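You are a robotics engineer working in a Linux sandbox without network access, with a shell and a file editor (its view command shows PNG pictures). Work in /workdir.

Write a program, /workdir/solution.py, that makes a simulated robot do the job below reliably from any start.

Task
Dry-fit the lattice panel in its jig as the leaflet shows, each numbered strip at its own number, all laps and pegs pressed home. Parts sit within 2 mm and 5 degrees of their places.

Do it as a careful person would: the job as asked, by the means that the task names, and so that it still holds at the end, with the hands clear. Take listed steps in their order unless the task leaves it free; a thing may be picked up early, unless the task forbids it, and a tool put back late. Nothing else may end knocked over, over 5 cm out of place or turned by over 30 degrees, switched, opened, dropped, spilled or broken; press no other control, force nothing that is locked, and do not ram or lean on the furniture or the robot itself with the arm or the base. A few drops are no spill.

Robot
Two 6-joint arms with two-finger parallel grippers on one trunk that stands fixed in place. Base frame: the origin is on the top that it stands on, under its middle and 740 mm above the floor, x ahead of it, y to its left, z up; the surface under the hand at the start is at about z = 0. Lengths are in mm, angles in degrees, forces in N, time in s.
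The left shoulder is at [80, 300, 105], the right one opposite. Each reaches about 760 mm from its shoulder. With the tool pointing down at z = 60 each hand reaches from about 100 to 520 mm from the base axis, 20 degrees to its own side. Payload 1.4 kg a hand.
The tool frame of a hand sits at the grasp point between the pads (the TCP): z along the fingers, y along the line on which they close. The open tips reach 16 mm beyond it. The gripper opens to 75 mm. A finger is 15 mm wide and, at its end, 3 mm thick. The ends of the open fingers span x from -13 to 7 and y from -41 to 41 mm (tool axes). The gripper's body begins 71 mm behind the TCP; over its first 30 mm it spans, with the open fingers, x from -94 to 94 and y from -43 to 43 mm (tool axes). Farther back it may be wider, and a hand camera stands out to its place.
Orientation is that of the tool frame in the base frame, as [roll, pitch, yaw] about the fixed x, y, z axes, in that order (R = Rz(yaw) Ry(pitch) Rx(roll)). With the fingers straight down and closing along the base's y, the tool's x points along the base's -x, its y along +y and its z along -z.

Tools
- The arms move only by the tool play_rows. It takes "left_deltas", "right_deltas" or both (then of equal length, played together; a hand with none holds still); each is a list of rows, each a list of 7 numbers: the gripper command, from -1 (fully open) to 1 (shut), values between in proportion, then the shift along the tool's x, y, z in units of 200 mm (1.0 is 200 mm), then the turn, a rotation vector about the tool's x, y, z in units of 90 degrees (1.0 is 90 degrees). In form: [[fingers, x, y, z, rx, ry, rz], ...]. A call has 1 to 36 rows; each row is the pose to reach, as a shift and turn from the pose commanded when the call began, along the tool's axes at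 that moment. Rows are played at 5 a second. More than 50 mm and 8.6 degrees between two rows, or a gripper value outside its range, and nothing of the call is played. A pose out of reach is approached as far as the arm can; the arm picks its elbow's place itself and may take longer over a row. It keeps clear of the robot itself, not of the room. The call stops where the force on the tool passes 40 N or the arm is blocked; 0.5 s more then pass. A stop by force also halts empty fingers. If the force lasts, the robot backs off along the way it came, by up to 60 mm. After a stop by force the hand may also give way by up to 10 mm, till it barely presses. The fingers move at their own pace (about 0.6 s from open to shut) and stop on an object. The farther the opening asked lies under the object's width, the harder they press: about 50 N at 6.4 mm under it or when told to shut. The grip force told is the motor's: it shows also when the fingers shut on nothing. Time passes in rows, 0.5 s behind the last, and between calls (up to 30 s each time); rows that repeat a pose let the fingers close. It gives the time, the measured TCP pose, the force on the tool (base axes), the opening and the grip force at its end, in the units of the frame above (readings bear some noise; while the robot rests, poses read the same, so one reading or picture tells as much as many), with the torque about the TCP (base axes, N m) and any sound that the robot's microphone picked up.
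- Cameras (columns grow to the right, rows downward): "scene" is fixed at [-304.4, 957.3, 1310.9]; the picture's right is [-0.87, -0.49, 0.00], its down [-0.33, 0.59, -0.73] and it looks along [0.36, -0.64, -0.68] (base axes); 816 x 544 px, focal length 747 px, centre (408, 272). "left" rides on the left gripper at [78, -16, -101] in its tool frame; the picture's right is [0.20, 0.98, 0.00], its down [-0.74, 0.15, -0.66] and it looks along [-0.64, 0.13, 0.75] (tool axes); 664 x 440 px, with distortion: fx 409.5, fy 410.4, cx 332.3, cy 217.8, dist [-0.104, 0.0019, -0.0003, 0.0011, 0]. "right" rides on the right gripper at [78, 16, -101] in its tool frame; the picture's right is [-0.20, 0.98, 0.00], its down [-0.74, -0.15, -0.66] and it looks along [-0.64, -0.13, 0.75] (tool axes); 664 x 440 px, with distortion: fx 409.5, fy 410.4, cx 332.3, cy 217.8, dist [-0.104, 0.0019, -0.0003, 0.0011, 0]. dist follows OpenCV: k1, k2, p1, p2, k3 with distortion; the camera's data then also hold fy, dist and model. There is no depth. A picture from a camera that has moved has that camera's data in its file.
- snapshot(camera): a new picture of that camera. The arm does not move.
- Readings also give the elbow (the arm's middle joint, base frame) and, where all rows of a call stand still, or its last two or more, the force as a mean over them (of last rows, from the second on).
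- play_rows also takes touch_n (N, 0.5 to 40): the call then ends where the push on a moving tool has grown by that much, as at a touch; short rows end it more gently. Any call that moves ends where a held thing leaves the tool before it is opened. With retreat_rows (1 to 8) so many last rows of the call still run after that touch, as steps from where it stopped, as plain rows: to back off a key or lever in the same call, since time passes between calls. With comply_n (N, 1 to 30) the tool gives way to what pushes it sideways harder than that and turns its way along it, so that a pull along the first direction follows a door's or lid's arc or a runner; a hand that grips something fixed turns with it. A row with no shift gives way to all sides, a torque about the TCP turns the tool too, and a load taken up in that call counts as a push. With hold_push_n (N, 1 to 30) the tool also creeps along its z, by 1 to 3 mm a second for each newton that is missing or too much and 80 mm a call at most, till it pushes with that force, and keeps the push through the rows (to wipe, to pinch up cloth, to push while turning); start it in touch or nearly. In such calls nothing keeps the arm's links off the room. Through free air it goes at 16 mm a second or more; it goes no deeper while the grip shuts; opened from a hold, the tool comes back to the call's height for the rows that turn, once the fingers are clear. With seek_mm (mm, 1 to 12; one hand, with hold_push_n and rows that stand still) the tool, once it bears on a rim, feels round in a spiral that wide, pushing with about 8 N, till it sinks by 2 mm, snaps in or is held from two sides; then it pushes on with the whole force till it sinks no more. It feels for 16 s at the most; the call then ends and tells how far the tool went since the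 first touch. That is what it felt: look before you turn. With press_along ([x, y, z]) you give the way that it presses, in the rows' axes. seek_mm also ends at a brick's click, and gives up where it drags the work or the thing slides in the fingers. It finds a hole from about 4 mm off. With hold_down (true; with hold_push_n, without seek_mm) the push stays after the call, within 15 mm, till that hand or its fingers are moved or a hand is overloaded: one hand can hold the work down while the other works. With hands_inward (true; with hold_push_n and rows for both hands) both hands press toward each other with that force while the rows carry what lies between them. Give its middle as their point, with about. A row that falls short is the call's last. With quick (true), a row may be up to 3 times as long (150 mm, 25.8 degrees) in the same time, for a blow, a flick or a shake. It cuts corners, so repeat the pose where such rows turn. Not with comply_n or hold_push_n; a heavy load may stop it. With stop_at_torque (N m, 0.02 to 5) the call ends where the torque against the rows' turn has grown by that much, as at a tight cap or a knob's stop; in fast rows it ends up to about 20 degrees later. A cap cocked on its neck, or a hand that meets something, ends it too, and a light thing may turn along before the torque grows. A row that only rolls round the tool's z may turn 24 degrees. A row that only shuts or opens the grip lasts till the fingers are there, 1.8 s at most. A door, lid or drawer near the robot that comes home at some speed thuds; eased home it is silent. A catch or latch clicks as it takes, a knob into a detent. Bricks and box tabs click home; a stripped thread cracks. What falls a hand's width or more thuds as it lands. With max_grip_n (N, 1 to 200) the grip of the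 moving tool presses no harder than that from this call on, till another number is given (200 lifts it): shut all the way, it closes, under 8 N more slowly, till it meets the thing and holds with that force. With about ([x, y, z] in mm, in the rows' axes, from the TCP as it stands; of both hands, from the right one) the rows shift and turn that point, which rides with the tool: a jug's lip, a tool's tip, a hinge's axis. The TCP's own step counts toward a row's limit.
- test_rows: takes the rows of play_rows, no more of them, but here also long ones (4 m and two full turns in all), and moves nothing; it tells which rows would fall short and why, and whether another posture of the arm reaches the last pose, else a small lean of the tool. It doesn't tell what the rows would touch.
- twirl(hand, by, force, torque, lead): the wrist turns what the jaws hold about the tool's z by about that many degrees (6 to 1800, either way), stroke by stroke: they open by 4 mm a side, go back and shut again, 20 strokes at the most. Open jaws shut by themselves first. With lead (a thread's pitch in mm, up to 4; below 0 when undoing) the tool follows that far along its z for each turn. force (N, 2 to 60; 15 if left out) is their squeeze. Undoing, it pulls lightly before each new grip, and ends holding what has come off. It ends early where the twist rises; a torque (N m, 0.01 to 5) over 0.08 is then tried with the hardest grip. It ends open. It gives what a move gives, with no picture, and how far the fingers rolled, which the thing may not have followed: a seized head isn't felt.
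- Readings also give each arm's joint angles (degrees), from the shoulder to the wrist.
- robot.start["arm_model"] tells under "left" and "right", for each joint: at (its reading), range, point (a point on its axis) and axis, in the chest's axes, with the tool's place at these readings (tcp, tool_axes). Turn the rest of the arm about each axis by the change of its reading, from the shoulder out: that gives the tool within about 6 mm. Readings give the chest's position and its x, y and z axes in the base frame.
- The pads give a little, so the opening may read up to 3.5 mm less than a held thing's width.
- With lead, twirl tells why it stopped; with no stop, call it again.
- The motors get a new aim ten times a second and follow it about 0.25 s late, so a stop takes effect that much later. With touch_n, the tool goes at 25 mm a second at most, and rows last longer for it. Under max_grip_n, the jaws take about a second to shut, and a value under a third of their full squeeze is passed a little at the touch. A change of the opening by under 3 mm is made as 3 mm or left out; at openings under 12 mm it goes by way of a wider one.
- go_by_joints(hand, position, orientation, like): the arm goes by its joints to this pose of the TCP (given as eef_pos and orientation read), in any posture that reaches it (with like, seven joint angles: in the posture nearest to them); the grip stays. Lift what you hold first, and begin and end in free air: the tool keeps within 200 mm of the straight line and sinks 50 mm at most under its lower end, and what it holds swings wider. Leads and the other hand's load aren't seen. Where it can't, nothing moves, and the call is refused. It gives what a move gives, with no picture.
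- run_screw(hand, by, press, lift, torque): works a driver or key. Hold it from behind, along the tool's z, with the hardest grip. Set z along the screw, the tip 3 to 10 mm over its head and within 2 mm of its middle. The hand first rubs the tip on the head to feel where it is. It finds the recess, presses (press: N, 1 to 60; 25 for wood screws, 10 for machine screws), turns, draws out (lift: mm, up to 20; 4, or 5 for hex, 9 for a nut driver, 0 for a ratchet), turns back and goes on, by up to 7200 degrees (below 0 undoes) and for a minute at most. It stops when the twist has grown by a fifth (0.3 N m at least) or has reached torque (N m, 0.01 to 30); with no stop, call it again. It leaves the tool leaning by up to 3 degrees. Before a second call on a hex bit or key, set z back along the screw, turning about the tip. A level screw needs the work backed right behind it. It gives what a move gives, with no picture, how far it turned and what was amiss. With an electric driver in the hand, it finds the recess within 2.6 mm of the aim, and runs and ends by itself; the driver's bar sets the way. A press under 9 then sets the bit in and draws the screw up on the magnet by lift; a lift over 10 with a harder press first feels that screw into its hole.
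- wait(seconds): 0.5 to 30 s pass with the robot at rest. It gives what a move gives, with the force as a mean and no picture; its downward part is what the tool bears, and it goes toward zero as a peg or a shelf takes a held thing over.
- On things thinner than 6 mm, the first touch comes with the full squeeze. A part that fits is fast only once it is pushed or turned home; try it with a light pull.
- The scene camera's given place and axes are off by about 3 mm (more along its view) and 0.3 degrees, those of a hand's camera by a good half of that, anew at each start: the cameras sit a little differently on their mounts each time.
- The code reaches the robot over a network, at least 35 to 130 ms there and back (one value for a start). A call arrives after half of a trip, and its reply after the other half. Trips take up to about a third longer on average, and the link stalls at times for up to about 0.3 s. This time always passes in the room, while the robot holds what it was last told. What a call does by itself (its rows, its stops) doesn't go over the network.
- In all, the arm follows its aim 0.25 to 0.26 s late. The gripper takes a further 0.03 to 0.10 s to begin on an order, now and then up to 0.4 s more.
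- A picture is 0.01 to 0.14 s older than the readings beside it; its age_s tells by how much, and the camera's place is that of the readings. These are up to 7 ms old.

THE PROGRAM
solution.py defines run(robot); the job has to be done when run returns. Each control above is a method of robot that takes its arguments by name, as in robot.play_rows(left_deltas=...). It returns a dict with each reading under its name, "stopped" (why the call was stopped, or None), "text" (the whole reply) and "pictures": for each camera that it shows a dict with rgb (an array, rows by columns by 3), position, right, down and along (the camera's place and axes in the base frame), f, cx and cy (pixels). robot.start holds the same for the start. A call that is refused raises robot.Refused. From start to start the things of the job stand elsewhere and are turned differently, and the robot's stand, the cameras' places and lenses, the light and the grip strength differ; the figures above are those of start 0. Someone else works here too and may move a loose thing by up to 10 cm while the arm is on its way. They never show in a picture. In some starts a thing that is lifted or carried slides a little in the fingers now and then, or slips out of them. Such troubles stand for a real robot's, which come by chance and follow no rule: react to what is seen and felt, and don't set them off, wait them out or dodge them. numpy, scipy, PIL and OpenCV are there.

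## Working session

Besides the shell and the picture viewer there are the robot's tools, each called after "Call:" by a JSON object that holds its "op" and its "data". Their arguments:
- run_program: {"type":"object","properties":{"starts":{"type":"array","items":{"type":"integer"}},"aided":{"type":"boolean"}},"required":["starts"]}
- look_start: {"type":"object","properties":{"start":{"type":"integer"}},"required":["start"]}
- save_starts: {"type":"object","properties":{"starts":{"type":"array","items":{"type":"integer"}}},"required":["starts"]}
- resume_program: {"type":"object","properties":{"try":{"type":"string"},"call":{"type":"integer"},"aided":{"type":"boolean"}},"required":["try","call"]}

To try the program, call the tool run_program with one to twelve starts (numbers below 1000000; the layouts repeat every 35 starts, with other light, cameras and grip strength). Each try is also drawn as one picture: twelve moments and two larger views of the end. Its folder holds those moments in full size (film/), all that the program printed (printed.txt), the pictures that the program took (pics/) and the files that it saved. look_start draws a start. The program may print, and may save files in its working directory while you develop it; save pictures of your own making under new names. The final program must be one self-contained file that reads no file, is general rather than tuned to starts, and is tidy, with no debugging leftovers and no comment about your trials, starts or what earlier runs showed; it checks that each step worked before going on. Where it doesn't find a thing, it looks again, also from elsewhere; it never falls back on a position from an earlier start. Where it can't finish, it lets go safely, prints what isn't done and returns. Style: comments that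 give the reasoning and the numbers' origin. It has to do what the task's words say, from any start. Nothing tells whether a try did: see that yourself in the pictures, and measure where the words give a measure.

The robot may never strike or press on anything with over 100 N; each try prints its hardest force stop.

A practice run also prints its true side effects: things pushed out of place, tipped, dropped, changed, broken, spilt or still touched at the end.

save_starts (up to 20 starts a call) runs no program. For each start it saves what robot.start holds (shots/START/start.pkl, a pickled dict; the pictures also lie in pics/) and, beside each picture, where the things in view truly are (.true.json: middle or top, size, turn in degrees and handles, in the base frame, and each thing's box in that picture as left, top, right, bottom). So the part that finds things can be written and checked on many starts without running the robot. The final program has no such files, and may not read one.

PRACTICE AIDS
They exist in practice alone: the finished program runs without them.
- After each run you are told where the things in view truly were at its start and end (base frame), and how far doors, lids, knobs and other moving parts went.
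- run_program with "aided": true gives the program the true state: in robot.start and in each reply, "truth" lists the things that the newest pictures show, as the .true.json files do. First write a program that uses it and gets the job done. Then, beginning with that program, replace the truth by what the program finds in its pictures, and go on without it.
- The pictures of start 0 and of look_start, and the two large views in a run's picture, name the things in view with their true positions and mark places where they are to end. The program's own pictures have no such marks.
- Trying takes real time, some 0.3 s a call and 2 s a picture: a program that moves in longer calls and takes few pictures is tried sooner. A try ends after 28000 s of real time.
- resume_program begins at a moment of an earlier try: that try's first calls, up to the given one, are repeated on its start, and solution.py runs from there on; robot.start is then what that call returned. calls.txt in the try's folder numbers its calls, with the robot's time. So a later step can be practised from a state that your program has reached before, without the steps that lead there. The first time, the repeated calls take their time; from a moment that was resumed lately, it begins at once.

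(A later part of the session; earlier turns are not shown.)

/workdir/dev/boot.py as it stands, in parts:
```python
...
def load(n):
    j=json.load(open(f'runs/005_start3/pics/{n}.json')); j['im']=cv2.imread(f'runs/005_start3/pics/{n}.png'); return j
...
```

```bash
cd /workdir && cat dev/vis0.py dev/geo0.py
```

```text
import numpy as np, cv2
from scipy.spatial.transform import Rotation
from scipy.spatial import ConvexHull
def pose(p=(0,0,0),R=None):
    T=np.eye(4); T[:3,3]=p
    if R is not None: T[:3,:3]=R
    return T
def inv(T): return pose(-T[:3,:3].T@T[:3,3],T[:3,:3].T)
def apply(T,X): return np.asarray(X,float)@T[:3,:3].T+T[:3,3]
def twist(x): return pose(x[:3],cv2.Rodrigues(np.asarray(x[3:],float))[0])
def untwist(T): return np.r_[T[:3,3],Rotation.from_matrix(T[:3,:3]).as_rotvec()]
BENCH,PINE,PLY,WOOD,DOWEL,INK,STEEL,HOLE,BLACK,PAINT=range(10)
RGB=np.array([(100,104,102),(178,152,88),(182,165,128),(135,90,68),(160,120,82),(100,84,40),(125,125,112),(45,30,24),(50,50,48),(190,150,130)],float)
LUMA=np.array([.299,.587,.114])
YCC=np.array([LUMA,3*([1,0,0]-LUMA),2*([0,0,1]-LUMA)])
TONE=RGB@YCC.T
class Shape:
    def __init__(s): s.pieces=[]; s.edges=[]; s._done=False
    def hull(s,V,mat):
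        V=np.asarray(V,float); E=np.unique(ConvexHull(V).equations.round(6),axis=0); s.pieces.append((V,E,mat))
    def line(s,a,b,step=4.,mark=-1,tag=0):
        a,b=np.array(a,float),np.array(b,float); L=np.linalg.norm(b-a); n=max(1,int(round(L/step)))
        for k in range(n): s.edges.append(np.r_[a+(b-a)*(k+.5)/n,(b-a)/L,mark,tag])
    def prism(s,P,z0,z1,mat,step=4.):
        s.hull([(x,y,z) for x,y in P for z in(z0,z1)],mat)
        for a,b in zip(P,np.roll(P,-1,0)):
            s.line((*a,z1),(*b,z1),step); s.line((*a,z0),(*b,z0),step); s.line((*a,z0),(*a,z1),step)
    def bar(s,P,T,L,mat,step):
        f=lambda p,z: apply(T,[p[0],p[1],z])
        s.hull([f(p,z) for p in P for z in(-L,L)],mat)
        for a,b in zip(P,np.roll(P,-1,0)):
            s.line(f(a,-L),f(a,L),step); s.line(f(a,L),f(b,L),step); s.line(f(a,-L),f(b,-L),step)
    def box(s,x0,x1,y0,y1,z0,z1,mat,step=4.): s.prism(np.array([(x0,y0),(x1,y0),(x1,y1),(x0,y1)]),z0,z1,mat,step)
    def patch(s,P,z,mat,step=3.):
        for a,b in zip(P,np.roll(P,-1,0)): s.line((*a,z),(*b,z),step,mat)
    def done(s):
        s.edges=np.array(s.edges).reshape(-1,8); s.V=np.vstack([p[0] for p in s.pieces]); return s
def circle(x,y,r,n=12):
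    a=np.arange(n)*2*np.pi/n; return np.c_[x+r*np.cos(a)/np.cos(np.pi/n),y+r*np.sin(a)/np.cos(np.pi/n)]
def rect(x0,x1,y0,y1): return np.array([(x0,y0),(x1,y0),(x1,y1),(x0,y1)],float)
def between(lo,hi,cuts,w):
    e=[lo]+[c+s*w/2 for c in cuts for s in(-1,1)]+[hi]; return list(zip(e[::2],e[1::2]))
class View:
    def __init__(s,pic):
        s.rgb=pic['rgb'].astype('f4'); s.ycc=cv2.transform(s.rgb,YCC); s.f=pic['f']; s.fy=pic.get('fy',s.f); s.c=np.array([pic['cx'],pic['cy']]); s.k=np.array(pic.get('dist',np.zeros(5)))
        s.read=pose(pic['position'],Rotation.from_matrix(np.array([pic['right'],pic['down'],pic['along']]).T).as_matrix())
    def pixel(s,xy):
        x,y=xy[...,0],xy[...,1]; r=np.minimum(x*x+y*y,2.5); k=1+s.k[0]*r+s.k[1]*r*r
        return np.stack([s.f*(x*k+2*s.k[2]*x*y+s.k[3]*(r+2*x*x)),s.fy*(y*k+s.k[2]*(r+2*y*y)+2*s.k[3]*x*y)],-1)+s.c
    def inside(s,xy,m=3):
        uv=s.pixel(xy); h,w=s.rgb.shape[:2]
        return (uv[...,0]>=m)&(uv[...,0]<=w-1-m)&(uv[...,1]>=m)&(uv[...,1]<=h-1-m)
    def feat(s,xy):
        uv=s.pixel(xy).astype('f4'); return cv2.remap(s.ycc,uv[...,0],uv[...,1],cv2.INTER_CUBIC,borderMode=cv2.BORDER_REPLICATE)
    def sample(s,xy):
        uv=s.pixel(xy).astype('f4'); return cv2.remap(s.rgb,uv[...,0],uv[...,1],cv2.INTER_CUBIC,borderMode=cv2.BORDER_REPLICATE).clip(0,255)
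def cast(cam,things,xy,shrink=0.):
    """things: list of (shape, world pose); returns depth, material, upness"""
    rays=np.c_[xy,np.ones(len(xy))]; dz=rays@cam[2,:3]
    depth=np.where(dz<-1e-3,-(cam[2,3]+shrink)/np.minimum(dz,-1e-3),1e5); mat=np.full(len(xy),BENCH); up=np.ones(len(xy))
    C=inv(cam); X,Y=xy[:,0].copy(),xy[:,1].copy()
    for shape,T in things:
        M=C@T; o=inv(M)[:3,3]
        def near(V,x,y):
            V=apply(M,V)
            if V[:,2].max()<5: return np.zeros(len(x),bool)
            q=V[:,:2]/np.maximum(V[:,2:],1); lo,hi=q.min(0),q.max(0)
            return (x>=lo[0])&(x<=hi[0])&(y>=lo[1])&(y<=hi[1])
        sub=np.flatnonzero(near(shape.V,X,Y))
        if not len(sub): continue
        x,y,r=X[sub],Y[sub],rays[sub]@M[:3,:3]
        for V,E,m in shape.pieces:
            j=np.flatnonzero(near(V,x,y))
            if not len(j): continue
            den=E[:,:3]@r[j].T; t=-(E[:,:3]@o+E[:,3]+shrink)[:,None]/np.where(np.abs(den)<1e-9,1e-9,den)
            tin=np.where(den<=-1e-9,t,-1e9); face=tin.argmax(0); tin=tin.max(0); tout=np.where(den>-1e-9,t,1e9).min(0)
            i=sub[j]; hit=(tin<tout)&(tin>0)&(tin<depth[i]); i=i[hit]
            depth[i]=tin[hit]; mat[i]=m; up[i]=E[face[hit],:3]@T[2,:3]
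    return depth,mat,up
def tone(mat,up): return TONE[mat]*(.48+.52*np.clip(up,0,1))[...,None]
def expect(view,cam,group,others,limit=900):
    """edge samples of group that should show, with the colour step across each"""
    E=[]
    for k,(shape,T) in enumerate(group):
        e=shape.edges; E.append(np.c_[apply(T,e[:,:3]),e[:,3:6]@T[:3,:3].T,e[:,6],np.full(len(e),k),np.arange(len(e))])
    E=np.vstack(E); P=apply(inv(cam),E[:,:3]); ok=P[:,2]>30; E,P=E[ok],P[ok]
    xy=P[:,:2]/P[:,2:]; D=E[:,3:6]@cam[:3,:3]; d=D[:,:2]-xy*D[:,2:]; L=np.linalg.norm(d,axis=1)
    ok=view.inside(xy,4)&(L>.25); E,P,xy,d=E[ok],P[ok],xy[ok],d[ok]/L[ok,None]
    things=group+others
    ok=cast(cam,things,xy,.15)[0]>P[:,2]; E,P,xy,d=E[ok],P[ok],xy[ok],d[ok]
    n=np.c_[-d[:,1],d[:,0]]
    offs=np.array([-2.6,-.7,.7,2.6])/view.f
    depth,mat,up=[a.reshape(-1,4) for a in cast(cam,things,(xy[:,None]+offs[:,None]*n[:,None]).reshape(-1,2))]
    c=tone(mat,up); mark=E[:,6].astype(int); m=mark>=0
    c[m,:2]=TONE[mark[m]][:,None]
    steps=np.diff(c,axis=1)/((c[:,1:,:1]+c[:,:-1,:1])/2+10); size=np.linalg.norm(steps,axis=2); step=steps[:,1]
    ok=(size[:,1]>.3)&(size[:,0]<.2)&(size[:,2]<.2)&(depth.min(1)>P[:,2]-12)
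    i=np.flatnonzero(ok)
    if len(i)>limit: i=i[np.linspace(0,len(i)-1,limit).astype(int)]
    return dict(X=E[i,:3],P=P[i],xy=xy[i],d=d[i],n=n[i],step=step[i],thing=E[i,7].astype(int),idx=E[i,8].astype(int),mat=mat[i,1:3],up=up[i,1:3],mark=mark[i],ridge=np.isin(mark[i],(INK,PAINT)))
def measure(view,e,reach):
    k=np.arange(-reach-3,reach+4)
    q=e['xy'][:,None]+k[:,None]*e['n'][:,None]/view.f
    I=sum(view.feat(q+t*e['d'][:,None]/view.f) for t in(-1,0,1))/3
    D=I[:,4:]-I[:,:-4]; D[...,0]=I[:,3:-1,0]-I[:,1:-3,0]
    D[e['ridge']]=((I[:,4:]+I[:,:-4])/2-I[:,2:-2])[e['ridge']]
    M=np.maximum(I[:,3:-1,:1]+I[:,1:-3,:1],0)/2+10
    size=np.linalg.norm(e['step'],axis=1); u=e['step']/size[:,None]; u[e['ridge'],1:]=0; u/=np.linalg.norm(u,axis=1)[:,None]+1e-9
    G=D/M; g=np.einsum('nkc,nc->nk',G,u); raw=np.einsum('nkc,nc->nk',D,u)
    agree=np.clip(g/(np.linalg.norm(G,axis=2)+1e-3),0,1)
    a,b,c=raw[:,:-2],raw[:,1:-1],raw[:,2:]
    peak=(b>=a)&(b>c)&view.inside(q[:,3:-3],2)
    score=peak*np.clip((g[:,1:-1]-.04)/(.3*size[:,None]),0,1)*agree[:,1:-1]**3
    at=k[3:-3]+np.clip((c-a)/(2*np.maximum(2*b-a-c,1e-4)),-.5,.5)
    return score,at,G[:,1:-1]
def jacobian(view,cam,e,frame):
    g=np.c_[e['n'],-(e['n']*e['xy']).sum(1)]*view.f/e['P'][:,2:]
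    g=g@cam[:3,:3].T@frame[:3,:3]; X=apply(inv(frame),e['X'])
    return np.c_[g,np.cross(X,g)]
def fit(view,cam,group,others,frame,cov,reach=16,rng=np.random.default_rng(0),tries=1500):
    """rigid motion x of group (twist in frame) that fits the picture"""
    info0=np.linalg.inv(cov); x=np.zeros(6); A=info0; res=None
    for rnd,rc in enumerate((reach,4,3)):
        F=frame@twist(x); move=F@inv(frame)
        e=expect(view,cam,[(s,move@T) for s,T in group],others)
        if len(e['X'])<10: return None
        score,at,G=measure(view,e,rc); J=jacobian(view,cam,e,F); N=len(J); rows=np.arange(N)
        noise=max(1.,N/40)*.25
        top=np.argsort(-score,axis=1)[:,:4]; S=np.take_along_axis(score,top,1); U=np.take_along_axis(at,top,1)
        H=np.zeros((1,6)); sigmas=(1.5,1,.7,.7)
        if rnd==0 and reach>4:
            H=rng.multivariate_normal(np.zeros(6),cov,tries); H[0]=0
            k=np.arange(-rc-8,rc+9); soft=(S[...,None]*np.exp(-(U[...,None]-k)**2/(2*3.**2))).max(1)
            val=soft[rows,np.clip(np.rint(H@J.T).astype(int)+rc+8,0,len(k)-1)].sum(1)
            H=H[np.argsort(-val)[:24]]; sigmas=(4,3,3,2,2,1.5,1.5,1,1,.7)
        for sg in sigmas:
            r=U[None]-(H@J.T)[...,None]; W=S*np.exp(-r*r/(2*sg*sg)); b=W.argmax(2)[...,None]
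            W=np.take_along_axis(W,b,2)[...,0]; r=np.take_along_axis(r,b,2)[...,0]
            A=(J.T[None]*W[:,None])@J/noise+info0
            H=H+np.linalg.solve(A,((W*r)@J/noise-(x+H)@info0)[...,None])[...,0]
        val=W.sum(1)-noise*np.einsum('hi,ij,hj->h',x+H,info0,x+H)*2; b=val.argmax()
        x=untwist(twist(x)@twist(H[b])); res=dict(x=x,info=A[b]-info0,share=W[b].mean(),n=N,e=e,W=W[b],r=r[b],J=J,G=G,score=score,at=at)
    return res
def draw(view,cam,res,scale=2):
    im=cv2.resize(view.rgb[...,::-1].astype('u1'),None,fx=scale,fy=scale,interpolation=cv2.INTER_CUBIC)
    for rs in res if isinstance(res,list) else [res]:
        if rs is None: continue
        for p,w in zip(view.pixel(rs['e']['xy']),rs['W']):
            cv2.circle(im,tuple(np.rint(((p+.5)*scale-.5)*16).astype(int)),18,(0,255,0) if w>.4 else (0,200,255) if w>.1 else (255,0,255),-1,cv2.LINE_AA,4)
    return cv2.rotate(im,cv2.ROTATE_180)
exec(open('dev/base.py').read()); exec(open('dev/vis0.py').read())
G0=dict(bx=111,by=189,ch=1.,cv=1.,ox=109.5,oy=187,ix=83.5,iy=173.5,fz=8,tz=13,sx=97.5,sy=164.5,sr=3.6,t0=87,t1=92,tp=3.75,tw=1.3,pitch=36,
 lx=170,ly=0,lw=35,ll=156,lz=14,lsw=8,lsl=149.5,lp=19, cx=25,cy=290,cw=139,cl=66,cz=14,csw=8,csl=59.5,cp=41, px=24.5,py=405,pw=84,pl=17,pz=18,
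 nw=6.6,nd=7,hr=4.2,hx=157,lap=141,rlap=51,rhx=67,snw=6.6,snd=9,lnw=6.6,lnd=9,rp=18,pr=4,sp=36)
def jig_shape(g):
    s=Shape(); s.box(-g['bx'],g['bx'],-g['by'],g['by'],0,g['fz'],PLY,6)
    prof=lambda i,o: np.array([(i,g['fz']),(o,g['fz']),(o,g['tz']),(i+g['ch'],g['tz']),(i,g['tz']-g['cv'])])
    for k in(-1,1):
        s.bar(prof(g['ix'],g['ox']),pose(R=np.array([[k,0,0],[0,0,1],[0,1,0]])),g['oy'],PINE,6)
        s.bar(prof(g['iy'],g['oy']),pose(R=np.array([[0,0,1],[k,0,0],[0,1,0]])),g['ix'],PINE,4)
        for j in(-1,1): s.patch(circle(k*g['sx'],j*g['sy'],g['sr']),g['tz'],STEEL)
        for n in range(1,8):
            for b in range(n):
                y=(4-n)*g['pitch']+(b-(n-1)/2)*g['tp']; s.line((k*g['t0'],y,g['tz']),(k*g['t1'],y,g['tz']),2.5,INK)
    return s.done()
def rack(x,y,w,l,z,slots,sw,sl):
    s=Shape(); s.box(x-w,x+w,y-l,y+l,0,7,PINE,6)
    for a,b in between(-w,w,slots,sw): s.box(x+a,x+b,y-sl,y+sl,7,z,PINE,6)
    s.box(x-w,x+w,y-l,y-sl,7,z,PINE,6); s.box(x-w,x+w,y+sl,y+l,7,z,PINE,6)
    return s.done()
def lrack(g): return rack(g['lx'],g['ly'],g['lw'],g['ll'],g['lz'],[-g['lp'],g['lp']],g['lsw'],g['lsl'])
def crack(g): return rack(g['cx'],g['cy'],g['cw'],g['cl'],g['cz'],[k*g['cp'] for k in range(-3,4)],g['csw'],g['csl'])
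def pblock(g):
    s=Shape(); s.box(g['px']-g['pw'],g['px']+g['pw'],g['py']-g['pl'],g['py']+g['pl'],0,g['pz'],PINE); return s.done()
def frame_bar(L,lap,hx,cuts,up,g):
    s=Shape(); y=16-g['nd']
    s.box(-lap,lap,-16,y,0,16,WOOD)
    for a,b in between(-lap,lap,cuts,g['nw']): s.box(a,b,y,16,0,16,WOOD,3.2)
    for k in(-1,1):
        s.box(*sorted((k*lap,k*L/2)),-16,16,*((8,16) if up else (0,8)),WOOD,3.1); s.patch(circle(k*hx,0,g['hr']),16 if up else 8,HOLE)
    return s.done()
def stile(g): return frame_bar(g.get('SL',346),g['lap'],g['hx'],[k*g['sp'] for k in range(-3,4)],False,g)
def rail(g): return frame_bar(166,g['rlap'],g['rhx'],[-g['rp'],g['rp']],True,g)
def cross(g):
    s=Shape(); s.box(-57.5,57.5,-3,3,0,18-g['snd'],WOOD)
    for a,b in between(-57.5,57.5,[-g['rp'],g['rp']],g['snw']): s.box(a,b,-3,3,18-g['snd'],18,WOOD,3.1)
    return s.done()
def longs(g):
    s=Shape(); s.box(-147.5,147.5,-3,3,g['lnd'],18,WOOD)
    for a,b in between(-147.5,147.5,[k*g['sp'] for k in range(-3,4)],g['lnw']): s.box(a,b,-3,3,0,g['lnd'],WOOD,3.1)
    return s.done()
def peg(g):
    s=Shape(); s.prism(circle(0,0,g['pr']),0,35,DOWEL); return s.done()
def gripper(op,m=2.):
    s=Shape()
    for k in(-1,1):
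        ring=lambda z,x0,t: [(x,k*(op/2+y),z) for x in(x0-m,5.5+m) for y in(-m,t+m)]
        s.hull(ring(16+m,-6,2.7)+ring(-10,-22,8.5),BLACK); s.hull(ring(-10,-22,8.5)+ring(-52,-48,26.5)+ring(-75,-48,26.5),BLACK)
    s.hull([(x,y-op/2,z) for x in(-3,7) for y in(-28,38) for z in(-61,-75)],BLACK)
    s.hull([(x,y,z) for x in(0,5) for y in(-70,70) for z in(-68,-90)],BLACK)
    return s.done()
MOUNT={k:pose(*v) for k,v in CAM.items()}
```

```bash
cd /workdir && cat dev/cal0.py dev/geo3.py dev/e4.py; python3 -c "
import pickle
d=pickle.load(open('tmp/ba.pkl','rb'))
print(type(d), len(d))
for x in d:
    if isinstance(x,dict): print({k:(round(v,2) if isinstance(v,float) else type(v)) for k,v in x.items()})
"; head -c 3000 tmp/truth.txt; cat runs/008_start2/printed.txt | head -50
```

```text
exec(open('dev/geo0.py').read())
from scipy.optimize import least_squares
LL=pickle.load(open('runs/005_start3/log.pkl','rb')); L=[e for e in LL if 'snap' in e]
g,cams=pickle.load(open('tmp/ba.pkl','rb')); R=pickle.load(open('tmp/bar.pkl','rb')); J=pose([310,15,0])
def frames(a,side):
    out=[]; R=rz(a[0]); p=np.array([60,SG[side]*300,105.]); out.append((p,R[:,2])); p=p+R@[20,0,0]
    R=R@ry(a[1]); out.append((p,R[:,1])); p=p+R@[0,0,264]
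    R=R@ry(a[2]); out.append((p,R[:,1])); p=p+R@[-60,0,245]
    R=R@ry(a[3]-np.pi); out.append((p,R[:,1])); p=p+R@[0,0,-74]; out.append((p,R[:,0]))
    R=R@rx(a[4]); out.append((p,R[:,2])); R=R@rz(a[5]); return out,p+R@[-10,0,-60]
def grav(a,side):
    F,com=frames(a,side); M=[(1,(F[1][0]+F[2][0])/2,1.4),(2,(F[2][0]+F[3][0])/2,1.0),(3,F[4][0],.4),(5,com,.9)]
    return np.array([sum(np.cross(c-p,[0,0,-9.81*m])@ax for k,c,m in M if k>=j)/1000 for j,(p,ax) in enumerate(F)])
for side in('right','left'):
    D=[]; prev=None
    for i,e in enumerate(L):
        if e['side']!=side: continue
        v=View(e['rep']['pictures'][side]); T=v.read@inv(MOUNT[side]); a=ik(T[:3,3],T[:3,:3],side); ac=ik(*e['cmd'][:2],side)
        st=e['state']; a2=conv(st[side+'_joint angles'],side)
        if prev is None: prev=ac
        e2=R[i]; Jc=jacobian(v,cams[i],e2['e'],cams[i]); info=Jc.T*e2['W']@Jc/(len(Jc)/40*.25)
        D.append(dict(a=a,ac=ac,dir=np.tanh(np.degrees(ac-prev)/1.),tau=grav(a,side),cam=J@cams[i],cov=np.linalg.inv(info),a2=a2)); prev=ac
    D=D[1:]
    print(side,'cam vs joint readings',np.degrees(np.std([d['a']-d['a2'] for d in D],0)), 'meas sd',np.median([np.sqrt(np.diag(d['cov'])) for d in D],0)*[1,1,1,57,57,57])
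    for j in range(6):
        A=np.array([[1,d['dir'][j],d['tau'][j]] for d in D]); y=np.degrees([d['a'][j]-d['ac'][j] for d in D]); x=np.linalg.lstsq(A,y,rcond=1e-6)[0]; print(' tracking',j,x,(y-A@x).std().round(3),'tau',A[:,2].mean().round(2),A[:,2].std().round(2))
    def err(x,d):
        a=d['a']+np.radians(x[:6]+x[6:12]*d['tau']+x[12:18]*d['dir']+x[30:36]*np.sin(d['a'])+x[36:42]*np.cos(d['a']))
        return untwist(inv(d['cam'])@twist(x[24:30]*[1,1,1,.0175,.0175,.0175])@pose(*fk(a,side))@MOUNT[side]@twist(x[18:24]*[1,1,1,.0175,.0175,.0175]))
    for name,sd in [('off',[2]*6+[0]*12+[2,2,2,.2,.2,.2]+[0]*18),('off+grav',[2]*6+[1]*6+[0]*6+[2,2,2,.2,.2,.2]+[0]*18),('+back',[2]*6+[1]*6+[.5]*6+[2,2,2,.2,.2,.2]+[0]*18),('+base',[2]*6+[1]*6+[.5]*6+[2,2,2,.2,.2,.2]+[2,2,2,.3,.3,.3]+[0]*12),('+ecc',[2]*6+[1]*6+[.5]*6+[2,2,2,.2,.2,.2]+[0]*6+[1]*12)]:
        sd=np.array(sd)+1e-6
        Ws=[np.linalg.cholesky(np.linalg.inv(d['cov']+np.diag([.3,.3,.3,.001,.001,.001])**2)).T for d in D]
        r=least_squares(lambda z: np.concatenate([W@err(z*sd,d) for d,W in zip(D,Ws)]+[z]),np.zeros(42),loss='soft_l1')
        x=r.x*sd; E=np.array([err(x,d) for d in D])*[1,1,1,57.3,57.3,57.3]
        print(name,'cost',round(r.cost),'mad',np.median(np.abs(E),0)*1.48,'\n    ',*[x[k:k+6] for k in range(0,42,6) if sd[k]>1e-3])
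exec(open('dev/geo0.py').read())
import sys,os
L=[e for e in pickle.load(open('runs/005_start3/log.pkl','rb')) if 'snap' in e]
C=pickle.load(open('tmp/cams.pkl','rb'))
g=dict(G0); g.update(lx=168,lw=30,ll=158,lz=13,cx=23,cw=138,cl=65,cz=13,px=23,pw=85,pl=16,pz=16,lsw=7,csw=7,lsl=148.5,csl=58.5,SL=346,z0=7)
for n,(x,y,a) in dict(s1=(321,-219,-5),s2=(346,-291,-2),r1=(352,-410,60),r2=(513,-419,-45),c1=(147,181,-69),c2=(310,222,6)).items(): g.update({n+'x':x-312,n+'y':y-15,n+'a':a})
J=pose([310,15,0]); cams=[c[0] if c and c[2]>40 and i not in(2,18,60,41) else None for i,c in enumerate(C)]
if os.path.exists('tmp/ba.pkl'): g2,cams=pickle.load(open('tmp/ba.pkl','rb')); g.update(g2)
exec(sys.argv[2] if len(sys.argv)>2 else '')
cache={}
def memo(f,g):
    class Rec(dict):
        used=set()
        def __getitem__(s,k): s.used.add(k); return dict.__getitem__(s,k)
    if f.__name__ not in cache: r=Rec(g); f(r); cache[f.__name__]=sorted(r.used)+['SL']
    key=(f.__name__,)+tuple(g[k] for k in cache[f.__name__])
    if key not in cache: cache[key]=f(g)
    return cache[key]
def world(g):
    P=lambda x,y,z,a: pose([x,y,z],rz(np.radians(a)))
    W=[(memo(f,g),np.eye(4)) for f in(jig_shape,lrack,crack,pblock)]
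    W+=[(memo(longs,g),P(g['lx']+k*g['lp'],g['ly'],g['z0'],90)) for k in(-1,1)]
    W+=[(memo(cross,g),P(g['cx']+k*g['cp'],g['cy'],g['z0'],90)) for k in(-2,0,1,2,3)]
    W+=[(memo(peg,g),P(g['px']+k*45,g['py'],5,0)) for k in(-1.5,-.5,.5,1.5)]
    W+=[(memo(f,g),P(g[n+'x'],g[n+'y'],0,g[n+'a'])) for n,f in dict(s1=stile,s2=stile,r1=rail,r2=rail,c1=cross,c2=cross).items()]
    return W
grip=gripper(75); V=[View(e['rep']['pictures'][e['side']]) for e in L]
keys=[k for k in g if k not in('tw','SL','z0','sr')]
def pts(W,e): 
    X=np.zeros((len(e['X']),3))
    for k in np.unique(e['thing']): m=e['thing']==k; X[m]=apply(W[k][1],W[k][0].edges[e['idx'][m],:3])
    return X
for it in range(int(sys.argv[1])):
    W=world(g); Wd=[]
    for k in keys:
        for h in(1e-3,-1e-3):
            w=world({**g,k:g[k]+h})
            if all(len(a[0].edges)==len(b[0].edges) for a,b in zip(w,W)): Wd.append((w,h)); break
        else: Wd.append((W,1))
    A=np.eye(len(keys))*.3; b=np.zeros(len(keys)); R=[]
    for i,v in enumerate(V):
        side=L[i]['side']; fresh=cams[i] is None
        if fresh:
            j=min([j for j in range(len(V)) if cams[j] is not None and L[j]['side']==side],key=lambda j:np.linalg.norm(untwist(inv(V[j].read)@v.read)*[1,1,1,300,300,300]))
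            cams[i]=cams[j]@inv(V[j].read)@v.read
        cam=cams[i]
        for rc,cov in ([(40,np.diag([6,6,6,.03,.03,.03])**2)] if fresh else [])+[(8,np.diag([3,3,3,.015,.015,.015])**2)]:
            r=fit(v,cam,W,[(grip,cam@inv(MOUNT[side]))],cam,cov,rc,tries=4000); cam=cam@inv(twist(r['x']))
        cams[i]=cam; e=expect(v,cam,W,[(grip,cam@inv(MOUNT[side]))],3000); sc,at,G=measure(v,e,4); Jc=jacobian(v,cam,e,np.eye(4))
        w=sc*np.exp(-at**2/(2*(1.5 if it<int(sys.argv[1])-2 else .9)**2)); k=w.argmax(1); n=np.arange(len(k)); w=w[n,k]; res=at[n,k]
        X=pts(W,e); Jg=np.array([((pts(wd,e)-X)/h*Jc[:,:3]).sum(1) for wd,h in Wd]).T
        Acc=Jc.T*w@Jc+1e-3*np.eye(6); Acg=Jc.T*w@Jg; S=np.linalg.solve(Acc,Acg)
        A+=Jg.T*w@Jg-Acg.T@S; b+=Jg.T@(w*res)-S.T@(Jc.T@(w*res)); R.append(dict(e=e,W=w,r=res,G=G[n,k],J=Jc,S=sc[n,k]))
    d=np.linalg.solve(A,b)
    for k,x in zip(keys,d): g[k]=g[k]+x*1.2
    print(it,np.mean(np.concatenate([r['W'] for r in R])).round(3),np.abs(d).max().round(2))
sd=np.sqrt(np.diag(np.linalg.inv(A)))
print(' '.join(f'{k}={g[k]:.2f}'+('?' if s>.2 else '') for k,s in zip(keys,sd))); print(' '.join(f"{i}:{r['W'].mean():.2f}" for i,r in enumerate(R)))
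pickle.dump((g,cams),open('tmp/ba.pkl','wb')); pickle.dump(R,open('tmp/bar.pkl','wb'))
ims=[draw(V[i],None,R[i],1.3) for i in(22,25,26,57,60,40)]
cv2.imwrite('tmp/a.png',np.vstack([np.hstack(ims[:2]),np.hstack(ims[2:4]),np.hstack(ims[4:])]))
def run(robot):
    R=Arm(robot,'right'); A=R
    A.sync(A.p+[0,0,5],A.R)
    p0=np.array([330,-170,80.]); a0=ik(p0,down(20),'right')
    A.goj(a0)
    out={}
    def rec(k): out.setdefault(k,[]).append(np.r_[A.p-p0,A.read()[0]-p0,np.degrees(ik(A.p,A.R,'right')-a0),np.degrees(conv(A.last['right_joint angles'],'right')-a0)])
    for k in range(12): A.go(hold=1); rec('same')
    for ax in range(3):
        for d in list(np.arange(0,12,.4))+list(np.arange(12,-.1,-.4)):
            A.go(p0+np.eye(3)[ax]*d); rec(ax)
    for k in range(10):
        A.go(p0+[0,0,25]); A.go(p0,step=5); rec('vert')
    pickle.dump(out,open('out.pkl','wb'))
    A.go([330,-170,60],down(20),g=1,hold=3); A.show()
    A.go([330,-170,10],step=5,touch_n=5); A.show('touch'); print(A.last['text'])
    for k in range(8):
        A.go(A.p-[0,0,2],hold=2); A.show('deeper')
    A.go(A.p+[0,0,30]); A.show()
    A.go(A.p-[0,0,12]); A.show()
    A.go(hold=12,hold_push_n=15); A.show('push');print(A.last['text'])
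    A.go(hold=2); A.show('after')
    A.go(A.p+[0,0,30]); A.show()
    dump()
<class 'tuple'> 2
{'bx': np.float64(111.36), 'by': np.float64(189.59), 'ch': np.float64(1.58), 'cv': np.float64(2.12), 'ox': np.float64(109.5), 'oy': np.float64(187.78), 'ix': np.float64(83.51), 'iy': np.float64(173.79), 'fz': np.float64(12.03), 'tz': np.float64(18.02), 'sx': np.float64(97.48), 'sy': np.float64(165.35), 'sr': 3.6, 't0': np.float64(87.0), 't1': np.float64(92.0), 'tp': np.float64(3.72), 'tw': 1.3, 'pitch': np.float64(36.1), 'lx': np.float64(169.9), 'ly': np.float64(0.01), 'lw': np.float64(29.77), 'll': np.float64(162.2), 'lz': np.float64(11.85), 'lsw': np.float64(7.26), 'lsl': np.float64(149.76), 'lp': np.float64(19.01), 'cx': np.float64(25.01), 'cy': np.float64(290.53), 'cw': np.float64(140.11), 'cl': np.float64(66.09), 'cz': np.float64(11.9), 'csw': np.float64(7.67), 'csl': np.float64(59.58), 'cp': np.float64(41.04), 'px': np.float64(25.0), 'py': np.float64(405.81), 'pw': np.float64(90.11), 'pl': np.float64(16.01), 'pz': np.float64(15.91), 'nw': np.float64(7.33), 'nd': np.float64(6.94), 'hr': np.float64(4.09), 'hx': np.float64(157.01), 'lap': np.float64(140.71), 'rlap': np.float64(50.32), 'rhx': np.float64(67.02), 'snw': np.float64(6.82), 'snd': np.float64(9.37), 'lnw': np.float64(6.44), 'lnd': np.float64(4.13), 'rp': np.float64(18.07), 'pr': np.float64(3.89), 'sp': np.float64(36.0), 'SL': 345.5, 'z0': <class 'int'>, 's1x': np.float64(10.45), 's1y': np.float64(-234.8), 's1a': np.float64(-5.42), 's2x': np.float64(35.82), 's2y': np.float64(-306.55), 's2a': np.float64(-1.83), 'r1x': np.float64(41.95), 'r1y': np.float64(-425.96), 'r1a': np.float64(59.7), 'r2x': np.float64(202.95), 'r2y': np.float64(-434.51), 'r2a': np.float64(-44.98), 'c1x': np.float64(-163.6), 'c1y': np.float64(166.27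), 'c1a': np.float64(-69.1), 'c2x': np.float64(-0.09), 'c2y': np.float64(207.36), 'c2a': np.float64(6.46)}
== 0 L [393.6, 295.9, 115.2] R [396.8, -296.2, 120.0] cam [-304.4  957.3 1310.9] 747.3 [0.2, 0.2, 105.2]
    corner peg (267,220,23|-90) (312,220,23|-90) (357,220,23|-90) (402,220,23|-90)
    frame rail (231,-585,8|168) (445,-674,8|-120)
    frame stile (369,-467,8|3) (518,-535,8|0)
    long notched strip (461,-185,16|-90) (499,-185,16|-90)
    numbered cross strip (96,164,9|19) (253,105,16|-90) (376,105,16|-90) (434,194,9|174) (458,105,16|-90)
== 1 L [215.8, 614.3, 111.7] R [396.8, -296.0, 119.9] cam [-339.8  800.7 1146.6] 747.3 [-0.0, 0.2, 105.1]
    corner peg (267,520,23|-90) (312,520,23|-90) (357,520,23|-90)
    frame rail (284,-330,8|71) (463,-299,8|35)
    frame stile (321,-109,8|-1) (358,-179,8|2)
    long notched strip (461,115,16|-90) (499,115,16|-90)
    numbered cross strip (139,462,9|-165) (253,405,16|-90) (294,405,16|-90) (335,405,16|-90) (376,405,16|-90) (417,405,16|-90) (458,405,16|-90)
== 2 L [394.7, 295.9, 114.4] R [396.9, -295.7, 120.1] cam [ -54.2 -382.7 1136.7] 698.0 [0.1, 0.0, 104.9]
    corner peg (267,220,23|-90) (312,220,23|-90) (357,220,23|-90)
    frame rail (316,-583,8|27) (567,-577,8|-131)
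    frame stile (250,-419,8|1) (372,-472,8|0)
    long notched strip (461,-185,16|-90) (499,-185,16|-90)
    numbered cross strip (128,120,9|-46) (253,105,16|-90) (294,105,16|-90) (335,105,16|-90) (376,105,16|-90) (417,105,16|-90) (458,105,16|-90)
== 3 L [395.8, 295.7, 114.9] R [397.0, -296.2, 120.1] cam [-238.4  571.  1255.3] 747.3 [0.0, -0.1, 104.9]
    corner peg (267,420,23|-90) (312,420,23|-90) (357,420,23|-90)
    frame rail (352,-410,8|60) (513,-419,8|-45)
    frame stile (321,-219,8|-5) (346,-291,8|-2)
    long notched strip (461,15,16|-90) (499,15,16|-90)
    numbered cross strip (147,181,9|-69) (253,305,16|-90) (310,222,9|6) (335,305,16|-90) (376,305,16|-90) (417,305,16|-90) (458,305,16|-90)
== 4 L [205.9, 621.9, 113.2] R [396.5, -295.5, 120.7] cam [-175.6  674.   869. ] 547.8 [0.1, -0.4, 105.0]
    corner peg (267,520,23|-90) (312,520,23|-90) (357,520,23|-90)
    frame rail (228,-333,8|129) (381,-292,8|137)
    frame stile (170,-106,8|-2) (298,-176,8|-176)
    long notched strip (461,115,16|-90) (499,115,16|-90)
    numbered cross strip (126,455,9|129) (253,405,16|-90) (294,405,16|-90) (335,405,16|-90) (376,405,16|-90) (417,405,16|-90) (590,442,9|-89)
== 5 L [189.0, 627.8, 112.5] R [398.2, -295.7, 119.7] cam [-100.4   18.2  624.3] 390.4 [0.1, 0.1, 105.0]
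    corner peg (217,570,23|-90) (262,570,23|-90) (307,570,23|-90)
    frame rail (263,-264,8|-179) (429,-311,8|126)
    frame stile (195,-154,8|4) (247,-68,8|-4)
    long notched strip (411,165,16|-90) (449,165,16|-90)
    numbered cross strip (-18,485,9|52) (203,455,16|-90) (244,455,16|-90) (285,455,16|-90) (315,538,9|173) (367,455,16|-90) (408,455,16|-90)
== 6 L [395.3, 295.7, 120.6] R [305.0, -296.6, 125.7] cam [-594.   841.3 1480.8] 747.3 [-0.0, 0.0, 104.8]
    frame rail (121,-664,8|-22)
    frame stile (188,-460,8|4) (241,-563,8|-4)
    leaflet (474,-235,133|-90)
   right t 178.7 cmd [ 330. -170.   60.] err [0.1 0.9 4.3] rot [ 0.36 -0.4   0.1 ] F [-0.8, 0.5, 0.2] open 0.0 45.3 None
!! ["stopped in row 9 (right hand): the force on the tool changed by as much as was asked; the commanded pose now lies on the row's line, as far along as the tool got"]
touch right t 181.2 cmd [ 330.1 -169.2   28.1] err [0. 0. 0.] rot [0. 0. 0.] F [-1.1, 0.3, 0.8] open 0.0 45.2 stopped in row 9 (right hand): the force on the tool changed by as much as was asked; the commanded pose now lies on the row's line, as far along as the tool got
clock: 181.2
left_eef_pos: [394.7, 295.6, 114.4]
left_orientation: [-179.6, -1.5, -180.0]
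left_contact_force: [0.3, 0.5, -0.1]
left_ft_torque: [-0.02, -0.02, -0.01]
left_opening: 75.0
left_finger_force: 0.1
left_joint angles: [0.5, 25.3, 0.0, 76.1, 80.0, 89.6, 0.5]
left_elbow: [193.2, 299.0, 343.9]
right_eef_pos: [330.1, -169.2, 28.1]
right_orientation: [179.8, 0.2, -159.9]
right_contact_force: [-1.1, 0.3, 0.8]
right_ft_torque: [0.02, 0.01, -0.03]
right_opening: 0.0
right_finger_force: 45.2
right_joint angles: [25.0, 19.0, 0.0, 104.7, 56.1, 89.8, 4.9]
right_elbow: [156.1, -255.1, 354.9]
right joints allow a turn about the tool's z of: [120.0, -130.0]
chest position: [0.1, 0.0, 104.9]
chest axes: [[1.0, 0.0, 0.0], [0.0, 1.0, 0.0], [0.0, 0.0, 1.0]]
stopped in row 9 (right hand): the force on the tool changed by as much as was asked; the commanded pose now lies on the row's line, as far along as the tool got
deeper right t 182.3 cmd [ 330.1 -169.2   26.1] err [0.2 0.  2. ] rot [0. 0. 0.] F [0.6, 0.1, 0.5] open 0.0 45.3 None
deeper right t 183.5 cmd [ 330.1 -169.2   24.1] err [ 0.3 -0.1  3.9] rot [0. 0. 0.] F [0.6, 0.4, 2.8] open 0.0 45.2 None
deeper right t 184.7 cmd [ 330.1 -169.2   22.1] err [0.3 0.  5.8] rot [ 0.03 -0.09  0.  ] F [0.9, 0.0, 3.5] open 0.0 45.4 None
deeper right t 185.8 cmd [ 330.1 -169.2   20.1] err [0.2 0.1 7.8] rot [ 0.03 -0.09  0.  ] F [1.1, 1.0, 4.9] open 0.0 45.1 None
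deeper right t 187.0 cmd [ 330.1 -169.2   18.1] err [0.3 0.  9.7] rot [ 0.03 -0.09  0.  ] F [0.8, 0.5, 7.4] open 0.0 44.9 None
deeper right t 188.2 cmd [ 330.1 -169.2   16.1] err [ 0.1  0.2 11.6] rot [ 0.1  -0.28  0.1 ] F [1.7, 1.9, 8.5] open 0.0 45.2 None
deeper right t 189.3 cmd [ 330.1 -169.2   14.1] err [ 0.3 -0.2 13.5] rot [ 0.1  -0.28  0.  ] F [1.1, 1.8, 11.3] open 0.0 45.9 None
deeper right t 190.5 cmd [ 330.1 -169.2   12.1] err [ 0.2  0.1 15.5] rot [ 0.1  -0.28  0.  ] F [0.9, -0.3, 10.3] open 0.0 46.0 None
 right t 191.2 cmd [ 330.1 -169.2   42.1] err [-3.7 -1.5 -4.4] rot [-0.6   1.06  0.1 ] F [-1.3, -0.6, -1.8] open 0.0 45.5 None
 right t 192.0 cmd [ 330.1 -169.2   30.1] err [ 0.1 -0.4  1.9] rot [ 0.03 -0.09  0.  ] F [0.3, 0.1, 1.0] open 0.0 45.3 None
push right t 195.2 cmd [ 330.1 -169.2   30.1] err [-0.2 -0.1 -2.6] rot [ 0.17 -0.47 -0.  ] F [1.0, 1.0, 14.1] open 0.0 45.4 None
clock: 195.2
left_eef_pos: [394.7, 295.6, 114.4]
left_orientation: [-179.6, -1.5, -180.0]
left_contact_force: [-0.4, 0.0, 1.1]
left_mean force: [-0.04, -0.02, 0.03]
left_ft_torque: [0.02, 0.01, 0.02]
left_opening: 75.0
left_finger_force: 0.1
left_joint angles: [0.5, 25.3, 0.0, 76.1, 80.0, 89.6, 0.5]
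left_elbow: [193.2, 299.0, 343.9]
right_eef_pos: [329.9, -169.3, 27.5]
right_orientation: [179.8, 0.7, -159.9]
right_contact_force: [1.0, 1.0, 14.1]
right_mean force: [1.48, 0.53, 12.12]
right_ft_torque: [-0.05, 0.07, -0.03]
```

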